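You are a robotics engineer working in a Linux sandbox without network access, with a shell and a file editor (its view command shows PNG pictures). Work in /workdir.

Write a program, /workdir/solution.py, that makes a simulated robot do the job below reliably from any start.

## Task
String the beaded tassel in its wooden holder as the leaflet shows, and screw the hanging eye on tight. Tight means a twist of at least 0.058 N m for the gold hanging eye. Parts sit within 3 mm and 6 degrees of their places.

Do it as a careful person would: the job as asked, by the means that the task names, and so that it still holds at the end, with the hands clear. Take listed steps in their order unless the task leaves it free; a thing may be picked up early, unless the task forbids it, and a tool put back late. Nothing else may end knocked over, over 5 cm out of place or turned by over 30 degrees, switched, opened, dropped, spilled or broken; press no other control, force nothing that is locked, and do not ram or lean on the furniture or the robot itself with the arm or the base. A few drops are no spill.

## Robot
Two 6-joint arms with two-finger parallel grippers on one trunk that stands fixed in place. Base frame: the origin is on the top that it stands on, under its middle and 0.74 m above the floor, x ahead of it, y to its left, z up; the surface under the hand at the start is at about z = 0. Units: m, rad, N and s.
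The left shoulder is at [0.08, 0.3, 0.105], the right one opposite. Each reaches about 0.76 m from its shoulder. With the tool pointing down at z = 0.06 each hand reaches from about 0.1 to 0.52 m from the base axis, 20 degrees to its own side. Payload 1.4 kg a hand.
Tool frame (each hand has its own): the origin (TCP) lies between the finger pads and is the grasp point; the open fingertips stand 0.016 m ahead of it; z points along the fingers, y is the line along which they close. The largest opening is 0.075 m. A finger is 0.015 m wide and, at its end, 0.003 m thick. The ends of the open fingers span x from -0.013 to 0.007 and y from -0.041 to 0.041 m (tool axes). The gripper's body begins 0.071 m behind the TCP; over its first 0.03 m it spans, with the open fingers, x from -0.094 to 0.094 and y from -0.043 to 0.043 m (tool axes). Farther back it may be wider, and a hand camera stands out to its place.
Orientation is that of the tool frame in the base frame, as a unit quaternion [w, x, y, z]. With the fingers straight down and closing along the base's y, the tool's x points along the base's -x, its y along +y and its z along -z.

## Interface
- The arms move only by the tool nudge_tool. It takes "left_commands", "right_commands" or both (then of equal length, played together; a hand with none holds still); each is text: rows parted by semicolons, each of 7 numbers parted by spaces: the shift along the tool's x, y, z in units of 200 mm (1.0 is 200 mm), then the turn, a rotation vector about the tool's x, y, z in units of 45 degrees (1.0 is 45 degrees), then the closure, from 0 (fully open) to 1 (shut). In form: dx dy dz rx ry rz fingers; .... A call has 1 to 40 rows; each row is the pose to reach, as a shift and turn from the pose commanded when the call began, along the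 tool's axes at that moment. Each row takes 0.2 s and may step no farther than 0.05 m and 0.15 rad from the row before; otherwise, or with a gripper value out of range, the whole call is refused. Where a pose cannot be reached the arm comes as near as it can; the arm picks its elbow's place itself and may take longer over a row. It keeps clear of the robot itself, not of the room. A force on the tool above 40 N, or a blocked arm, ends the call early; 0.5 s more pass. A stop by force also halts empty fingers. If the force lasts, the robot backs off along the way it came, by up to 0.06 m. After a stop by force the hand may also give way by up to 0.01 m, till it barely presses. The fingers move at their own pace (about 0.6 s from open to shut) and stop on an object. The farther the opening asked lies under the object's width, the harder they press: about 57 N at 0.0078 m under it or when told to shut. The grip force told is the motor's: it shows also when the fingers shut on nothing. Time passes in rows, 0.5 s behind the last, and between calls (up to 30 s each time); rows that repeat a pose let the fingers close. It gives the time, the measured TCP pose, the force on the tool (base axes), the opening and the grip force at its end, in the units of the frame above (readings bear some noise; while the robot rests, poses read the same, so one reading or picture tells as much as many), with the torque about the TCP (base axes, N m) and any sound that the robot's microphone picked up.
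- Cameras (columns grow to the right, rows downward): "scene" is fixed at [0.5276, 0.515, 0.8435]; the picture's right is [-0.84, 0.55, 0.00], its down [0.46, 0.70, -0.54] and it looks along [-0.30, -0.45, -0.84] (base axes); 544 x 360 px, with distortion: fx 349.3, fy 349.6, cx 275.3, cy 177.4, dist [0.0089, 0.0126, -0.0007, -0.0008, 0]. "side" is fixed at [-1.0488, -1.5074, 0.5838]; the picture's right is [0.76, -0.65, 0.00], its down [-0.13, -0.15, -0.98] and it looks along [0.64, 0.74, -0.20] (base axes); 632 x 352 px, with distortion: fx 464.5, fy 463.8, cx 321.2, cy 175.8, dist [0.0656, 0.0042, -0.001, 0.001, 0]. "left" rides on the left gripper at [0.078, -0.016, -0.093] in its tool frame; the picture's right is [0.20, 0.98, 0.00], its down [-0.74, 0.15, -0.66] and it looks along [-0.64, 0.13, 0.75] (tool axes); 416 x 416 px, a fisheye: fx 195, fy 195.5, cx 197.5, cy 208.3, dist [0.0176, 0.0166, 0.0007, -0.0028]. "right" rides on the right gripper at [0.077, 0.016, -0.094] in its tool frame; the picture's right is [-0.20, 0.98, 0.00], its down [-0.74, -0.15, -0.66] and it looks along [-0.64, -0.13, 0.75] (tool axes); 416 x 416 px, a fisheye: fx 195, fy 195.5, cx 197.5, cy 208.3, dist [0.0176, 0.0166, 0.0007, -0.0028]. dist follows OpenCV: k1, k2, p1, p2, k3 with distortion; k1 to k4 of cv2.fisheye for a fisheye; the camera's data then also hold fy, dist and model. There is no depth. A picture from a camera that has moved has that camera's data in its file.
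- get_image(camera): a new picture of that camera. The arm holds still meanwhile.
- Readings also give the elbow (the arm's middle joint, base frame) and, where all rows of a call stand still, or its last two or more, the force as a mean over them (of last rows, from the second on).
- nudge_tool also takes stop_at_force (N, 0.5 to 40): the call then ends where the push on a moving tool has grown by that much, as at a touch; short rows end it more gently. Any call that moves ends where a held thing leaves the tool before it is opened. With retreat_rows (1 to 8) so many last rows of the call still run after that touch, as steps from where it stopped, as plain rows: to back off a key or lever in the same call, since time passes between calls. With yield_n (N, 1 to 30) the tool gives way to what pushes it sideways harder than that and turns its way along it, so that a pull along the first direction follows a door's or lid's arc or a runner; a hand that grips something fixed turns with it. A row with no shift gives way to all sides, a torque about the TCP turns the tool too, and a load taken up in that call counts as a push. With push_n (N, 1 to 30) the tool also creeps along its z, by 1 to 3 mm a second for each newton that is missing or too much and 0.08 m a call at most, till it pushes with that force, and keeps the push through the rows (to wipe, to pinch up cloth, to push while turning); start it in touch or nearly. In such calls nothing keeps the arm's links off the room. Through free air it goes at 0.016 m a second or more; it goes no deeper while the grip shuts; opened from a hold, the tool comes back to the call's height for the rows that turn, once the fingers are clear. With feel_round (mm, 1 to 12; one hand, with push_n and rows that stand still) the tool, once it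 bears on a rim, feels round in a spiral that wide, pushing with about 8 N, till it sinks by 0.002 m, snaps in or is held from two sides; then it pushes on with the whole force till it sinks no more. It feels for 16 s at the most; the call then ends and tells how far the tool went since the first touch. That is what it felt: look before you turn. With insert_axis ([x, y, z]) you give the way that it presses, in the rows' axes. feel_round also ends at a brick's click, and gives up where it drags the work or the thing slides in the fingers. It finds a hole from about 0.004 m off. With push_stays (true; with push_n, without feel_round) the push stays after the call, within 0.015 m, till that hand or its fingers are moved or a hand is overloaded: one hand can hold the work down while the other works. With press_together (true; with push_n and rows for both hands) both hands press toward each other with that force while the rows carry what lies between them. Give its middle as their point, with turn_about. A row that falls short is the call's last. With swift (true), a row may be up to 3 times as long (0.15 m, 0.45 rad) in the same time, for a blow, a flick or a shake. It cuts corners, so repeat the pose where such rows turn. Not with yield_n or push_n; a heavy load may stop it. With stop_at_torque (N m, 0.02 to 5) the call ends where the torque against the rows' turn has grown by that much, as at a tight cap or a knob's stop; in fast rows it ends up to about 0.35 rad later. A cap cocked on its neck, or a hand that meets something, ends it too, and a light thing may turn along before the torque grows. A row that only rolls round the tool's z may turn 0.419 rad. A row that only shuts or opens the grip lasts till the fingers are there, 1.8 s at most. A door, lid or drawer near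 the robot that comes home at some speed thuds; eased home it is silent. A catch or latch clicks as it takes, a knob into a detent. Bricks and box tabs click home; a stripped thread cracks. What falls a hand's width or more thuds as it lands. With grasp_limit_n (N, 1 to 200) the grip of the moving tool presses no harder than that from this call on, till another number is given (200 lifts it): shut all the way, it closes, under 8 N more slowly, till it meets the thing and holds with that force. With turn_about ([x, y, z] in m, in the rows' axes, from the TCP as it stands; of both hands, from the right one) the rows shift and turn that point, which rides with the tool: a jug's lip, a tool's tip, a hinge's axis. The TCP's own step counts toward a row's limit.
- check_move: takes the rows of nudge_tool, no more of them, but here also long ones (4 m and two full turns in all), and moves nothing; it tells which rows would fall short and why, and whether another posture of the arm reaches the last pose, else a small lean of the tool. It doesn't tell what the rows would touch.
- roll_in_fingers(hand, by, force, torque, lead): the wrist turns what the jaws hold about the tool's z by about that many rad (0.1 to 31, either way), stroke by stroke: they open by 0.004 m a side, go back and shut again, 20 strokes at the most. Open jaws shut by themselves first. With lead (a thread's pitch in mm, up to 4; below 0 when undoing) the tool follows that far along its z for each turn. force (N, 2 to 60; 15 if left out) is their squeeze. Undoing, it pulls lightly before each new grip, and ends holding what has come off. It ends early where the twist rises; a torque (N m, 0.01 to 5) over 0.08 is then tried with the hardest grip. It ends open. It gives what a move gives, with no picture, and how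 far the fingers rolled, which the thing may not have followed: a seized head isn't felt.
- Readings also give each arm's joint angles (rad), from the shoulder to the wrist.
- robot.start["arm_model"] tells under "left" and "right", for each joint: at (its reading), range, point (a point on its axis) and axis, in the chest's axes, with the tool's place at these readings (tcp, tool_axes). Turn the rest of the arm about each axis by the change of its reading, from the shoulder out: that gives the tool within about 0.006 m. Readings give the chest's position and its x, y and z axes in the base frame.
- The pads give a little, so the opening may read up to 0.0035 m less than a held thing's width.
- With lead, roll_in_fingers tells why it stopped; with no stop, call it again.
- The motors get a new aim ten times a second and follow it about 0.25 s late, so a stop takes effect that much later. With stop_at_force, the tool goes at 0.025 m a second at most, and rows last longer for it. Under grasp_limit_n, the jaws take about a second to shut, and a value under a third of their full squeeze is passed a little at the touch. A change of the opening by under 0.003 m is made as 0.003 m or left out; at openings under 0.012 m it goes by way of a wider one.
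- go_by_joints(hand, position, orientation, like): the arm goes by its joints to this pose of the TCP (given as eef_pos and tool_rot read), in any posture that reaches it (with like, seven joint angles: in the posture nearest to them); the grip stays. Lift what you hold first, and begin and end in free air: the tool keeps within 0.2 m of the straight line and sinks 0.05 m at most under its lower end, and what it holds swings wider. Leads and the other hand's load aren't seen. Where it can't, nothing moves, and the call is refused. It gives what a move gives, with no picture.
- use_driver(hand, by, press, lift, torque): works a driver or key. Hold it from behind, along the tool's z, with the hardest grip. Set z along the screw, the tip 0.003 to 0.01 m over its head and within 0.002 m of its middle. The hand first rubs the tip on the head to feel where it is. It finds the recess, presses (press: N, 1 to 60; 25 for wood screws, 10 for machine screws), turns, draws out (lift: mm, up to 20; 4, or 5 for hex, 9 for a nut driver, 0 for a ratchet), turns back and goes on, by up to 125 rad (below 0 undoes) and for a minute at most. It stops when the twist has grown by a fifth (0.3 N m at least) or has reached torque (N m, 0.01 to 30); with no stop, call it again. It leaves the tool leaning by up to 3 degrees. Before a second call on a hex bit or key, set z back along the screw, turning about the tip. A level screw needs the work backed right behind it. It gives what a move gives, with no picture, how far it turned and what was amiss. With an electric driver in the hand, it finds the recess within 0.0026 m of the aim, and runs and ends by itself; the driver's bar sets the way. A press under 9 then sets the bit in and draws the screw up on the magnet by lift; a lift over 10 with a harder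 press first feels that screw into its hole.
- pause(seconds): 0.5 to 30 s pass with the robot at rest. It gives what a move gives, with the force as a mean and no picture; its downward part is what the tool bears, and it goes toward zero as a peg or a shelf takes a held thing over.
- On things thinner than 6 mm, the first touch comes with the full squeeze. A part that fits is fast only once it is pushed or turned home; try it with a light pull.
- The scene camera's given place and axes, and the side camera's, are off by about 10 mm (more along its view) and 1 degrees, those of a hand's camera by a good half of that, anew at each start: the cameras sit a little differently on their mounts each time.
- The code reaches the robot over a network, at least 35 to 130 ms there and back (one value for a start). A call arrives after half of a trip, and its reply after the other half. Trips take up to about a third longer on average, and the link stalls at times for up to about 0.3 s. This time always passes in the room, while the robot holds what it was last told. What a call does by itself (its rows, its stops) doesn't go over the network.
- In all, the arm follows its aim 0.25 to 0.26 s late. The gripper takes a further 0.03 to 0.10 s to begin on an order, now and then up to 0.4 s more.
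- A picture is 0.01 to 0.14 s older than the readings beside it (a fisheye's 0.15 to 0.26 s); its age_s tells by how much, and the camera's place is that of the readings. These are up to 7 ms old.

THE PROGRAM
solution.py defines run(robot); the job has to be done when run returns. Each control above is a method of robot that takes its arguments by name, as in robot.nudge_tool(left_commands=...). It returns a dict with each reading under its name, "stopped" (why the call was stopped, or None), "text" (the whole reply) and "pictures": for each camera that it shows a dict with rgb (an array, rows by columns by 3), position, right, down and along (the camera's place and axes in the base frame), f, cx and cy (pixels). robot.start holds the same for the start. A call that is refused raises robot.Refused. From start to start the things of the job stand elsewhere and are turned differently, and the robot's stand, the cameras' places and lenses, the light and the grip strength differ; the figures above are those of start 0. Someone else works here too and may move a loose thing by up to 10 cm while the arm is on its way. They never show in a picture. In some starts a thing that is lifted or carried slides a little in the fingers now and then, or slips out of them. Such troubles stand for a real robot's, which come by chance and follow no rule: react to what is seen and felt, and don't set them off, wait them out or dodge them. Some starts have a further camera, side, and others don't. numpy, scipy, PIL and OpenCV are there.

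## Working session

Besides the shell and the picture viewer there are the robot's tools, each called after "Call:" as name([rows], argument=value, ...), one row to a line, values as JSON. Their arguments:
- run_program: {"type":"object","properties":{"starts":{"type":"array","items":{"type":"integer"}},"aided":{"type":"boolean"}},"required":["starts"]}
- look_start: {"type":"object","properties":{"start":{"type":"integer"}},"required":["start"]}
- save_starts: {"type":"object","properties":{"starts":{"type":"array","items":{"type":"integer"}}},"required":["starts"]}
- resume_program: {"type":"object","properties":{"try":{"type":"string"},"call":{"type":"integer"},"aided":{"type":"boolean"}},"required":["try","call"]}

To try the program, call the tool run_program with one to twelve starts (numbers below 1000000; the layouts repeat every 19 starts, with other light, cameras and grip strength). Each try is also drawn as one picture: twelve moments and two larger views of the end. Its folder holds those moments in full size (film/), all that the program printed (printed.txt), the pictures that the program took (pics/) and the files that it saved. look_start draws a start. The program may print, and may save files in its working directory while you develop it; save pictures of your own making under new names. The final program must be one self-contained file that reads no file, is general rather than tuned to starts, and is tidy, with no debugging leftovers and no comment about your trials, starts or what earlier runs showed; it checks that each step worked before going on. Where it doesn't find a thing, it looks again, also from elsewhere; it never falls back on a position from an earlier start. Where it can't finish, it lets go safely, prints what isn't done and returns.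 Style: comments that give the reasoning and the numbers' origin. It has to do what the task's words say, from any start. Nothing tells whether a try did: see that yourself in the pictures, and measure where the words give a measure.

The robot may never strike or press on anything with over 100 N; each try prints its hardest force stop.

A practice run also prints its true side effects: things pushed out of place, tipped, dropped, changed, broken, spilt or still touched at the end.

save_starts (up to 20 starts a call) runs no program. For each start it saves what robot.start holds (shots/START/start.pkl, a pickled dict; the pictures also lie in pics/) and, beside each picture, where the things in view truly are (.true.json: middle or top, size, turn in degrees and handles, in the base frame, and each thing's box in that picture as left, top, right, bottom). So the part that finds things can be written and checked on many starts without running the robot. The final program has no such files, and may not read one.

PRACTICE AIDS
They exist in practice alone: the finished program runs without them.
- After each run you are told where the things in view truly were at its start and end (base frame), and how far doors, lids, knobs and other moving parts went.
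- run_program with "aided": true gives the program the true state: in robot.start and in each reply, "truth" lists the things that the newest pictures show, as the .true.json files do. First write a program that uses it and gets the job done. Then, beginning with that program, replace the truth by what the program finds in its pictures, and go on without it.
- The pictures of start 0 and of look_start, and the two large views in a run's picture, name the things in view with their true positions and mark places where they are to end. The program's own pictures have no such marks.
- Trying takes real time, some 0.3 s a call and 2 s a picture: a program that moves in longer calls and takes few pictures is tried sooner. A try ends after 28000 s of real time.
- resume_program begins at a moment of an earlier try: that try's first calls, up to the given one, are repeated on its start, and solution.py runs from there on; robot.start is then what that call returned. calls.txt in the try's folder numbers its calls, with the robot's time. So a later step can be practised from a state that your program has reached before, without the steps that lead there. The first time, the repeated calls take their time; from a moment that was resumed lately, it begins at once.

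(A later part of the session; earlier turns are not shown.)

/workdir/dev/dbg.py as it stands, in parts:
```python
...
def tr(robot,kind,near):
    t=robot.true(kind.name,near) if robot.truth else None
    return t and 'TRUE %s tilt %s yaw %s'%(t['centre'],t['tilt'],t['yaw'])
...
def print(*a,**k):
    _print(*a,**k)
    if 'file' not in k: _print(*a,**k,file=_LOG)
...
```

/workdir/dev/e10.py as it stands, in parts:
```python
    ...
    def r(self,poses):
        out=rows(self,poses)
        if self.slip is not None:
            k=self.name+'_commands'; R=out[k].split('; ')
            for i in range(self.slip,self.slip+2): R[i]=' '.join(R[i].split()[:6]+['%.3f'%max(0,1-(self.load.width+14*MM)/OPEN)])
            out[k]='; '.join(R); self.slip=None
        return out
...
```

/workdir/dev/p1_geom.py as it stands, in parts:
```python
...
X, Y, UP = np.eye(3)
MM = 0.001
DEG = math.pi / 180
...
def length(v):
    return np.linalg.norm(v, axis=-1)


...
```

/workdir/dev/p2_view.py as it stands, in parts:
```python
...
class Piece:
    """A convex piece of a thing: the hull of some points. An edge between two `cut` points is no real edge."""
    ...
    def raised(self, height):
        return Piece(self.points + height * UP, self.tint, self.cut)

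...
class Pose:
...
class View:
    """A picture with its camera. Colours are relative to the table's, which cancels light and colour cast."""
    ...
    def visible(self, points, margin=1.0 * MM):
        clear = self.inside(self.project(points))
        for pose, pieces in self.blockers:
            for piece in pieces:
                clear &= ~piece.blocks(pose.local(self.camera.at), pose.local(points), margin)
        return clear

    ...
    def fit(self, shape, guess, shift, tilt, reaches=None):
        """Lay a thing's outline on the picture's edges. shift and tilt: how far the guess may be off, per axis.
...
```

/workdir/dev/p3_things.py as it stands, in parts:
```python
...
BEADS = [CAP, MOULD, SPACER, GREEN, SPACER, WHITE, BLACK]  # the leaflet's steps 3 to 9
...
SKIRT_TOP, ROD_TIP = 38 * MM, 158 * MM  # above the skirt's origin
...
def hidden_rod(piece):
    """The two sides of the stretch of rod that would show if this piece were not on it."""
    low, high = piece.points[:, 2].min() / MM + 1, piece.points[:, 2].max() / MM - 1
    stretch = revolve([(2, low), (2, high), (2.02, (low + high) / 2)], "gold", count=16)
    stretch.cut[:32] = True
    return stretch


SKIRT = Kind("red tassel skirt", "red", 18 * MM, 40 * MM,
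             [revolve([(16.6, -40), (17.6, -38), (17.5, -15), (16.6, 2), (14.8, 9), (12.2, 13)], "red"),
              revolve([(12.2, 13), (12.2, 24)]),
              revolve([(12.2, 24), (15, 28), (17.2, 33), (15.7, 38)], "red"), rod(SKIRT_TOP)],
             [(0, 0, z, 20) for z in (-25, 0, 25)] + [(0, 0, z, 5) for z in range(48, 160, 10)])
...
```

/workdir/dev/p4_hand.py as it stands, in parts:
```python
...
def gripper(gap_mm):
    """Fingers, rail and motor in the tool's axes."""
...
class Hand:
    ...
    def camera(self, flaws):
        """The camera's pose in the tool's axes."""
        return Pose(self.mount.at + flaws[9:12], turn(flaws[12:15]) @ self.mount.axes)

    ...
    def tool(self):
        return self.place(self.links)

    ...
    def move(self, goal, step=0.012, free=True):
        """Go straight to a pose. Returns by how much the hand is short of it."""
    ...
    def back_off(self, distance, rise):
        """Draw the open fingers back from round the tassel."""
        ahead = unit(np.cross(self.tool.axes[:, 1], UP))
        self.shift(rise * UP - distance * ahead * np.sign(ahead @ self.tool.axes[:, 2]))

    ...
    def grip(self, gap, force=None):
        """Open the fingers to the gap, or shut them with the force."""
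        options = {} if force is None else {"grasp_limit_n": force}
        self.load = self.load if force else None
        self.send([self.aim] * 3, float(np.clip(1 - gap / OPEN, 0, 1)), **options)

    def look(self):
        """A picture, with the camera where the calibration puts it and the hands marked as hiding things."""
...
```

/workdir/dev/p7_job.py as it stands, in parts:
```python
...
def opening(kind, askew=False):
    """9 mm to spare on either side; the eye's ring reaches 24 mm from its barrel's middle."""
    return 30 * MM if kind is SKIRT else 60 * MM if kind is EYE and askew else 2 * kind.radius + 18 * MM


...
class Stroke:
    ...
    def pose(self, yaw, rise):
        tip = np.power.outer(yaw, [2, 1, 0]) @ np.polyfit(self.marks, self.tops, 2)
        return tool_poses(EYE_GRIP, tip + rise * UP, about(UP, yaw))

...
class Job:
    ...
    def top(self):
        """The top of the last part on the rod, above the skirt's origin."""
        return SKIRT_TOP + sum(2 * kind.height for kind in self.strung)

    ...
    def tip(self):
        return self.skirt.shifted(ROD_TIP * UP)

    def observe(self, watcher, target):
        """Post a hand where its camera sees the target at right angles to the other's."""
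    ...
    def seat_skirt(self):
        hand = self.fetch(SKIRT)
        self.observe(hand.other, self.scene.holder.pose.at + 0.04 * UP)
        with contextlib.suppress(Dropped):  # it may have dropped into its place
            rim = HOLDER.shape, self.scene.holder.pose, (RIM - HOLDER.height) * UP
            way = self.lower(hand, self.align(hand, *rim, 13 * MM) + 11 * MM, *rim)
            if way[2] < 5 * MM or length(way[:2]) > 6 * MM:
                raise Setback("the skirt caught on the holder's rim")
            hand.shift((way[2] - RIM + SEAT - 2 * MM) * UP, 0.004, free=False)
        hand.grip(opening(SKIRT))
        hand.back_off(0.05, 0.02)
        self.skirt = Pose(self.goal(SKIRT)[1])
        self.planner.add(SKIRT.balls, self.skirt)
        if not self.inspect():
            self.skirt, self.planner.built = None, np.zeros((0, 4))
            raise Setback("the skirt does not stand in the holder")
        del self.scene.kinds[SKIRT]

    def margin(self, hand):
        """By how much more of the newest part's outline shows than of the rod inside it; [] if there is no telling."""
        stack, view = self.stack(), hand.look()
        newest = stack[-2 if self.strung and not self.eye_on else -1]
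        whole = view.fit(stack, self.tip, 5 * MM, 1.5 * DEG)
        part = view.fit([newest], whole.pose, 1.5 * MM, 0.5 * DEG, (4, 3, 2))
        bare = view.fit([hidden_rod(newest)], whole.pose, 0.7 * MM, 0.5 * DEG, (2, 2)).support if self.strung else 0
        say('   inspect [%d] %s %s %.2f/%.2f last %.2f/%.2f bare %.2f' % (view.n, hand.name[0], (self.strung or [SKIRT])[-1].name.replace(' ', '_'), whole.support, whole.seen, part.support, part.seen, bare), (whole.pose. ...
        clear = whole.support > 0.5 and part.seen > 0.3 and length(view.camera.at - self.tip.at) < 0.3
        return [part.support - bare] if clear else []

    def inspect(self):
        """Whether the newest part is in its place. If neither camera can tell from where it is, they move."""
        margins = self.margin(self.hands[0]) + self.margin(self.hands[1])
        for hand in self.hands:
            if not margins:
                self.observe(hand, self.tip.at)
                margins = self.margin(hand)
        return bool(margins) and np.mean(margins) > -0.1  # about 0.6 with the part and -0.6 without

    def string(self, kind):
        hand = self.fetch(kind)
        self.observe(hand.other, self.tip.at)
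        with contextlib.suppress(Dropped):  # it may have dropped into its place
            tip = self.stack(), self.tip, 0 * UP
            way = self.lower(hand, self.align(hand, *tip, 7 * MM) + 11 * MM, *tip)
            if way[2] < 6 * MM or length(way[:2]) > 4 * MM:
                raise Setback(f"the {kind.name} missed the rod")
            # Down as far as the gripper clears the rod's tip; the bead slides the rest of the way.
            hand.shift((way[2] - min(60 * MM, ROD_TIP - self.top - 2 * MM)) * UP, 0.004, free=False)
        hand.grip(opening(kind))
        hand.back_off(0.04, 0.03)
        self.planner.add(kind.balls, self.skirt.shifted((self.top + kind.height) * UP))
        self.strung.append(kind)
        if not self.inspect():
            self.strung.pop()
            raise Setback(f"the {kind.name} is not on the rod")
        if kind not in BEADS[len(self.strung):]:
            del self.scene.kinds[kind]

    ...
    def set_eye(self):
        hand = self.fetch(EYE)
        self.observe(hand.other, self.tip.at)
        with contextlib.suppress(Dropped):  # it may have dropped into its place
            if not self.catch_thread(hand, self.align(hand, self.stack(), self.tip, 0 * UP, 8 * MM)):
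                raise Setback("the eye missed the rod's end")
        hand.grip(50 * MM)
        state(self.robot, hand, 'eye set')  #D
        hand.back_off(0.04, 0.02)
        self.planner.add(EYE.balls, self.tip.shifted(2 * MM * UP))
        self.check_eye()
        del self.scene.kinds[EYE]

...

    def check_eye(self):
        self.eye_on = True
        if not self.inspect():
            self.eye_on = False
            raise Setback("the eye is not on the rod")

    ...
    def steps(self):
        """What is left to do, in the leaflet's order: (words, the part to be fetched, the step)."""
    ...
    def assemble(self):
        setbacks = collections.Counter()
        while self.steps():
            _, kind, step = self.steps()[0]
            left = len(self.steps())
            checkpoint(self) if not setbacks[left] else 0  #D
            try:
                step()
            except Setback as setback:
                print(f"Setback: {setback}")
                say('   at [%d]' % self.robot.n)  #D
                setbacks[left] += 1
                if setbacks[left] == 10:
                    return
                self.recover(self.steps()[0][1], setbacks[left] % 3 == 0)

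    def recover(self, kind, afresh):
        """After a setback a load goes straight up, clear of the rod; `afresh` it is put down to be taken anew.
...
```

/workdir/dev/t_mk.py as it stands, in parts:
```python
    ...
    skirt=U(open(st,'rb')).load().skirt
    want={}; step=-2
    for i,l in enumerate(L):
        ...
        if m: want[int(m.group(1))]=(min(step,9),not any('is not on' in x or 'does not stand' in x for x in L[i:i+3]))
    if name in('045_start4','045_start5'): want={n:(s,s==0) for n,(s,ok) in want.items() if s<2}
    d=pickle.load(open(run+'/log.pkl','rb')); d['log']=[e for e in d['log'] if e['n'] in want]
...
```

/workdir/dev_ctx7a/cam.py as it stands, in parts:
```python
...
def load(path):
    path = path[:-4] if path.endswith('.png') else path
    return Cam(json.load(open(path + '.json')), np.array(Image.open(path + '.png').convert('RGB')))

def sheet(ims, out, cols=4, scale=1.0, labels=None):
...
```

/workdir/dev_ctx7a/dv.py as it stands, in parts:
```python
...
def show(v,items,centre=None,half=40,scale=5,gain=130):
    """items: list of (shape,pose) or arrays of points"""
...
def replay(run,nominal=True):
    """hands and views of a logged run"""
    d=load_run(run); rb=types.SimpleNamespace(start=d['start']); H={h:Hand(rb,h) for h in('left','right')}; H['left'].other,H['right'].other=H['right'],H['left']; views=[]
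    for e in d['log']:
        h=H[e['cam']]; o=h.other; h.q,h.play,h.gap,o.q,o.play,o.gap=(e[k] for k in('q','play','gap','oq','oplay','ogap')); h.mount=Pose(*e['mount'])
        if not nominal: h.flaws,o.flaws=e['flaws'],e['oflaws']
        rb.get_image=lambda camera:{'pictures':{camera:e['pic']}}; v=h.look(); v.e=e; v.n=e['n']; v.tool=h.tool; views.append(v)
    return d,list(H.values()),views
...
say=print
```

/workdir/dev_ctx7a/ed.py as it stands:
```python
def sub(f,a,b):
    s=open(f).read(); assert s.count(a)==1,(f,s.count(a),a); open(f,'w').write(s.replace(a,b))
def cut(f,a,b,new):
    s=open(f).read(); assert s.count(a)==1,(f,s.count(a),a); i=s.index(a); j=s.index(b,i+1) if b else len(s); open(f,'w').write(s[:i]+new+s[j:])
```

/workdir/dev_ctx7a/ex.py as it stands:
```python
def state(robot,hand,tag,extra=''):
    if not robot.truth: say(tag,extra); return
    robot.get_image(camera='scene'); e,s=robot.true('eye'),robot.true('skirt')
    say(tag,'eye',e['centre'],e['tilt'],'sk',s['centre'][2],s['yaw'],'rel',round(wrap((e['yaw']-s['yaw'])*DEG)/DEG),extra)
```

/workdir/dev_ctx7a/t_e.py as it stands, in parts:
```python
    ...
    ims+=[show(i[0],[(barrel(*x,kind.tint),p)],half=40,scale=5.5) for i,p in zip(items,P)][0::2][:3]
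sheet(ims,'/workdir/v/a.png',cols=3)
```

```bash
cd /workdir/dev; sed -i "s/want={}; step=-2/want={}; step=-2 if 'CHECKPOINT 0 ' in L[0] else -1/" t_mk.py; PYTHONPATH=.:$PYTHONPATH python3 t_mk.py
cat > t_insp.py <<'E'
from dv import *
D=pickle.load(open('/workdir/dev/insp.pkl','rb'))
def mk(o):
    v=View(o['pic']); v.camera=Pose(*o['cam']); v.blockers=[(Pose(a,x),gripper(round(g/MM))) for a,x,g in o['block']]; return v
def stack(n):
    j=types.SimpleNamespace(strung=BEADS[:min(n,7)],eye_on=n>=8); j.top=Job.top.fget(j); return Job.stack(j),j
def old(v,tip,n):
    st,j=stack(n); newest=st[-2 if j.strung and not j.eye_on else -1]
    whole=v.fit(st,tip,5*MM,1.5*DEG); part=v.fit([newest],whole.pose,1.5*MM,0.5*DEG,(4,3,2))
    bare=v.fit([hidden_rod(newest)],whole.pose,0.7*MM,0.5*DEG,(2,2)).support if n else 0
    return whole.support,part.seen,part.support,bare,(whole.pose.at-tip.at)[2]/MM
def new(v,tip,n):
    st,j=stack(n); k=len(st)-(2 if j.strung and not j.eye_on else 1); newest=st[k]
    head=SKIRT.shape[2].raised(-ROD_TIP)
    known=[head]+[Piece(p.points) if p is newest and n else p for p in st]
    whole=v.fit(known,tip,5*MM,1.5*DEG); part=v.fit([newest],whole.pose,1.5*MM,0.5*DEG,(4,3,2))
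    bare=v.fit([hidden_rod(newest)],whole.pose,0.7*MM,0.5*DEG,(2,2)).support if n else 0
    return whole.support,part.seen,part.support,bare,(whole.pose.at-tip.at)[2]/MM
R=[]
for o in D:
    v=mk(o); tip=Pose(o['skirt']+ROD_TIP*UP); n=min(o['step'],8); far=length(v.camera.at-tip.at)
    cases=[(n,o['ok'])]+([(n+1,False)] if o['ok'] and n<8 else [])
    for m,ok in cases: R.append((o['run'],o['n'],m,ok,far,old(v,tip,m),new(v,tip,m)))
pickle.dump(R,open('/tmp/R.pkl','wb'))
E
time PYTHONPATH=.:$PYTHONPATH python3 t_insp.py
cat > /tmp/r.py <<'E'
import pickle,numpy as np,sys
np.set_printoptions(precision=2,suppress=True,linewidth=200)
R=pickle.load(open('/tmp/R.pkl','rb'))
for k,name in((5,'old'),(6,'new')):
  print(name)
  for m in range(9):
    s='%d '%m
    for ok in(True,False):
        A=np.array([r[k] for r in R if r[2]==m and r[3]==ok and r[4]<0.3])
        if not len(A): continue
        c=(A[:,0]>0.5)&(A[:,1]>0.3); M=(A[:,2]-A[:,3])[c]
        s+=' | %s %d/%d margin %s dz %s'%(ok,c.sum(),len(A),np.percentile(M,[0,5,50,95,100]),np.percentile(A[c,4],[0,100]).round())
    print(s)
E
python3 /tmp/r.py
```

```text
560 Counter({(0, True): 62, (1, True): 58, (2, True): 58, (3, True): 58, (4, True): 58, (5, True): 56, (6, True): 54, (7, True): 54, (8, True): 52, (9, True): 20, (4, False): 6, (6, False): 6, (2, False): 4, (7, False): 4, (1, False): 4, (8, False): 2, (3, False): 2, (5, False): 2})
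old
0  | True 62/62 margin [0.78 0.84 0.96 1.   1.  ] dz [-5.  2.]
1  | True 58/58 margin [0.43 0.5  0.64 0.79 0.81] dz [-8.  4.] | False 64/66 margin [-0.98 -0.88 -0.55  0.49  0.58] dz [-16.   3.]
2  | True 58/58 margin [0.47 0.59 0.85 0.98 0.98] dz [-5.  6.] | False 62/62 margin [-0.81 -0.78 -0.58 -0.24  0.17] dz [-9.  4.]
3  | True 58/58 margin [-0.26 -0.18  0.3   0.63  0.67] dz [-4.  5.] | False 60/60 margin [-0.82 -0.79 -0.42  0.19  0.21] dz [-7.  5.]
4  | True 58/58 margin [0.59 0.71 0.84 0.92 0.96] dz [-5.  3.] | False 64/64 margin [-0.92 -0.84 -0.68 -0.45 -0.4 ] dz [-6.  5.]
5  | True 56/56 margin [0.07 0.32 0.72 0.97 1.  ] dz [-6.  3.] | False 60/60 margin [-1.   -0.94 -0.85 -0.72 -0.66] dz [-4.  4.]
6  | True 54/54 margin [0.28 0.43 0.66 0.81 0.84] dz [-4.  3.] | False 61/62 margin [-0.88 -0.81 -0.54 -0.3   0.18] dz [-5.  4.]
7  | True 54/54 margin [0.55 0.62 0.82 0.96 1.  ] dz [-4.  1.] | False 58/58 margin [-0.83 -0.82 -0.69 -0.51 -0.38] dz [-4.  4.]
8  | True 62/72 margin [0.17 0.37 0.66 0.95 0.97] dz [-5.  4.] | False 56/56 margin [-0.61 -0.5  -0.32 -0.06  0.22] dz [-5.  5.]
new
0  | True 62/62 margin [0.76 0.84 0.95 1.   1.  ] dz [-5.  2.]
1  | True 58/58 margin [-0.13  0.46  0.63  0.77  0.84] dz [-10.   5.] | False 66/66 margin [-1.   -0.97 -0.75 -0.47 -0.31] dz [-4.  3.]
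2  | True 58/58 margin [0.49 0.61 0.85 0.96 0.98] dz [-6.  3.] | False 62/62 margin [-0.83 -0.8  -0.59 -0.31 -0.21] dz [-10.   3.]
3  | True 58/58 margin [-0.3  -0.22  0.31  0.63  0.67] dz [-6.  4.] | False 60/60 margin [-0.92 -0.86 -0.55  0.03  0.17] dz [-5.  4.]
4  | True 58/58 margin [0.59 0.66 0.81 0.92 0.95] dz [-4.  5.] | False 64/64 margin [-0.87 -0.84 -0.7  -0.51 -0.36] dz [-6.  4.]
5  | True 56/56 margin [0.07 0.22 0.7  0.97 1.  ] dz [-5.  4.] | False 60/60 margin [-1.   -0.94 -0.86 -0.71 -0.66] dz [-4.  4.]
6  | True 54/54 margin [0.33 0.37 0.64 0.84 0.91] dz [-5.  2.] | False 62/62 margin [-0.91 -0.79 -0.57 -0.23  0.19] dz [-6.  3.]
7  | True 54/54 margin [0.52 0.63 0.82 0.96 1.  ] dz [-5.  1.] | False 58/58 margin [-0.83 -0.82 -0.71 -0.48 -0.35] dz [-5.  3.]
8  | True 63/72 margin [0.   0.31 0.67 0.92 0.98] dz [-6.  5.] | False 56/56 margin [-0.64 -0.52 -0.34 -0.08  0.06] dz [-5.  1.]
real	1m38.982s
user	1m38.625s
sys	0m0.369s
```

```bash
cat > /tmp/r.py <<'E'
import pickle,numpy as np,sys,collections
np.set_printoptions(precision=2,suppress=True,linewidth=200)
R=pickle.load(open('/tmp/R.pkl','rb'))
G=collections.defaultdict(list); last={}
for r in R:
    key=(r[0],r[2],r[3]); n=last.get(key,-9)
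    if r[1]-n>1: last[key]=n=r[1]
    a=r[6]
    if r[4]<0.3 and a[0]>0.5 and a[1]>0.3: G[key+(n,)].append(a[2]-a[3])
for m in range(1,9):
    T=np.sort([np.mean(v) for k,v in G.items() if k[1]==m and k[2]]); F=np.sort([np.mean(v) for k,v in G.items() if k[1]==m and not k[2]])
    print(m,T[:6],F[-6:])
E
python3 /tmp/r.py
```

```text
1 [0.3  0.54 0.56 0.57 0.57 0.58] [-0.62 -0.61 -0.58 -0.58 -0.55 -0.54]
2 [0.69 0.71 0.71 0.74 0.75 0.75] [-0.53 -0.53 -0.5  -0.49 -0.47 -0.46]
3 [0.03 0.11 0.12 0.14 0.14 0.15] [-0.32 -0.29 -0.29 -0.19 -0.15 -0.13]
4 [0.63 0.72 0.74 0.74 0.75 0.76] [-0.61 -0.6  -0.6  -0.58 -0.57 -0.54]
5 [0.36 0.39 0.49 0.49 0.5  0.58] [-0.81 -0.8  -0.78 -0.76 -0.73 -0.73]
6 [0.44 0.49 0.56 0.56 0.57 0.57] [-0.46 -0.45 -0.44 -0.41 -0.35 -0.23]
7 [0.68 0.69 0.72 0.74 0.75 0.76] [-0.63 -0.6  -0.6  -0.59 -0.53 -0.48]
8 [0.05 0.2  0.3  0.39 0.4  0.49] [-0.24 -0.23 -0.22 -0.21 -0.18 -0.11]
```

```bash
cd /workdir/dev; cat > /tmp/e.py <<'E'
from ed import *
f='p7_job.py'
cut(f,'    def margin(self, hand):','    def string(self','''    def margin(self, hand):
        """By how much more of the newest part's outline shows than of the rod inside it; [] if there is no telling."""
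        stack, view = self.stack(), hand.look()
        newest = stack[-2 if self.strung and not self.eye_on else -1]
        # The rest of the tassel alone tells where to look, or the fit would slide to something like that part.
        rest = [Piece(piece.points) if piece is newest and self.strung else piece for piece in stack]
        whole = view.fit(rest + [SKIRT.shape[2].raised(-ROD_TIP)], self.tip, 5 * MM, 1.5 * DEG)
        part = view.fit([newest], whole.pose, 1.5 * MM, 0.5 * DEG, (4, 3, 2))
        bare = view.fit([hidden_rod(newest)], whole.pose, 0.7 * MM, 0.5 * DEG, (2, 2)).support if self.strung else 0
        say('   inspect [%d] %s %s %.2f/%.2f last %.2f/%.2f bare %.2f' % (view.n, hand.name[0], (self.strung or [SKIRT])[-1].name.replace(' ', '_'), whole.support, whole.seen, part.support, part.seen, bare), (whole.pose.at - self.tip.at) / MM, whole.pose.axes[:2, 2] / DEG, tr(self.robot, (self.strung or [SKIRT])[-1], self.skirt.at))  #D
        clear = whole.support > 0.5 and part.seen > 0.3 and length(view.camera.at - self.tip.at) < 0.3
        return [part.support - bare] if clear else []

    def inspect(self, likely):
        """Whether the newest part is in its place; `likely` if it was seen to go there.
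        If neither camera can tell from where it is, they move."""
        margins = self.margin(self.hands[0]) + self.margin(self.hands[1])
        for hand in self.hands:
            if not margins:
                self.observe(hand, self.tip.at)
                margins = self.margin(hand)
        return bool(margins) and np.mean(margins) > -0.2 * likely  # about 0.6 with the part and -0.6 without

''')
sub(f,'''        hand.grip(opening(SKIRT))
        hand.back_off(0.05, 0.02)
''','''        hand.grip(opening(SKIRT))
        hand.back_off(0.05, 0.02)
''')
sub(f,'''        if not self.inspect():
            self.skirt, self''','''        if not self.inspect(likely=False):
            self.skirt, self''')
sub(f,'''        hand.grip(opening(kind))
        hand.back_off(0.04, 0.03)
''','''        held = hand.load is not None
        hand.grip(opening(kind))
        hand.back_off(0.04, 0.03)
''')
sub(f,'''        if not self.inspect():
            self.strung.pop()''','''        if not self.inspect(likely=held):
            self.strung.pop()''')
sub(f,'''        hand.grip(50 * MM)
        state(self.robot, hand, 'eye set')  #D
''','''        held = hand.load is not None
        hand.grip(50 * MM)
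        state(self.robot, hand, 'eye set')  #D
''')
sub(f,'''        self.check_eye()
        del self''','''        self.check_eye(likely=held)
        del self''')
sub(f,'''    def check_eye(self):
        self.eye_on = True
        if not self.inspect():''','''    def check_eye(self, likely):
        self.eye_on = True
        if not self.inspect(likely):''')
sub(f,'''        self.check_eye()
        if not tight''','''        self.check_eye(likely=tight)
        if not tight''')
sub(f,'''                setbacks[left] += 1
                if setbacks[left] == 10:
                    return
                self.recover(self.steps()[0][1], setbacks[left] % 3 == 0)
''','''                setbacks[left] += 1
                self.recover(self.steps()[0][1], setbacks[left] % 3 == 0)
                if setbacks[left] == 10:
                    return
''')
E
PYTHONPATH=.:$PYTHONPATH python3 /tmp/e.py
cat > t_x.py <<'E'
from dv import *
d,H,V=replay('045_start6',False)
ims=[]
for v in [v for v in V if v.n>89][:7]:
    P=np.array([.145,.075,.019])
    if v.visible(P[None])[0]: ims.append(show(v,[],P,45,4)); print(v.n,v.hand.name,[(t['centre'],t['tilt'],t['yaw']) for t in v.e['truth'] if 'cap' in t['name']])
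d,H,V=replay('045_start5',False)
for v in [v for v in V if v.n<82][-1:]: ims.append(show(v,[],v.tool.at,60,3)); 
for v in [v for v in V if 60<v.n<82][:1]: ims.append(show(v,[],np.array([.367,-.14,.008]),45,4)); 
k=0
for v in sorted([v for v in V if v.n>84],key=lambda v:length(v.camera.at-[.478,.06,0])):
    P=np.array([.474,.057,.008])
    if v.visible(P[None])[0] and k<3: ims.append(show(v,[],P,45,4)); k+=1
sheet(ims,'/workdir/v/a.png',4)
E
PYTHONPATH=.:$PYTHONPATH python3 t_x.py
```

```text
115 left []
121 left []
130 right []
```

View /workdir/v/a.png

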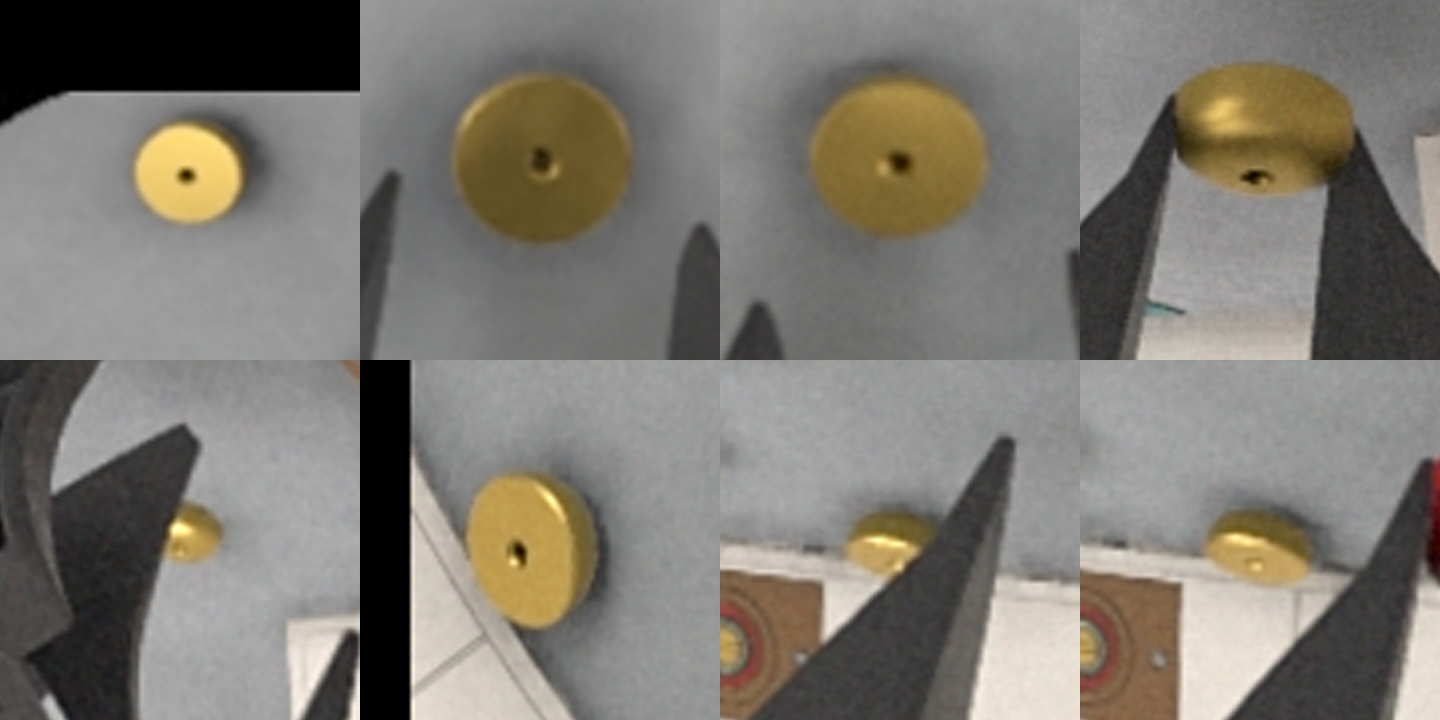

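```bash
cd /workdir; ls dev; wc -l dev/p*.py
```

```text
base0.py
cam.py
dbg.py
dev.sh
dv.py
e1.py
e10.py
e2.py
e3.py
e4.py
e5.py
e6.py
e7.py
e8.py
e9.py
ed.py
ex.py
insp.pkl
kin.py
lg.sh
mk.sh
obs_005_start10.pkl
obs_005_start29.pkl
obs_005_start48.pkl
p1_geom.py
p2_view.py
p3_things.py
p4_hand.py
p5_scene.py
p6_plan.py
p7_job.py
shapefit.py
t_a.py
t_b.py
t_c.py
t_cal.py
t_col.py
t_d.py
t_e.py
t_f.py
t_fing.py
t_g.py
t_h.py
t_holder.py
t_i.py
t_insp.py
t_j.py
t_k.py
t_k2.py
t_keys.py
t_kin.py
t_kp.py
t_mk.py
t_obs.py
t_pose.py
t_survey.py
t_x.py
vis0.py
  136 dev/p1_geom.py
  255 dev/p2_view.py
   75 dev/p3_things.py
  263 dev/p4_hand.py
  250 dev/p5_scene.py
  122 dev/p6_plan.py
  773 dev/p7_job.py
 1874 total
```

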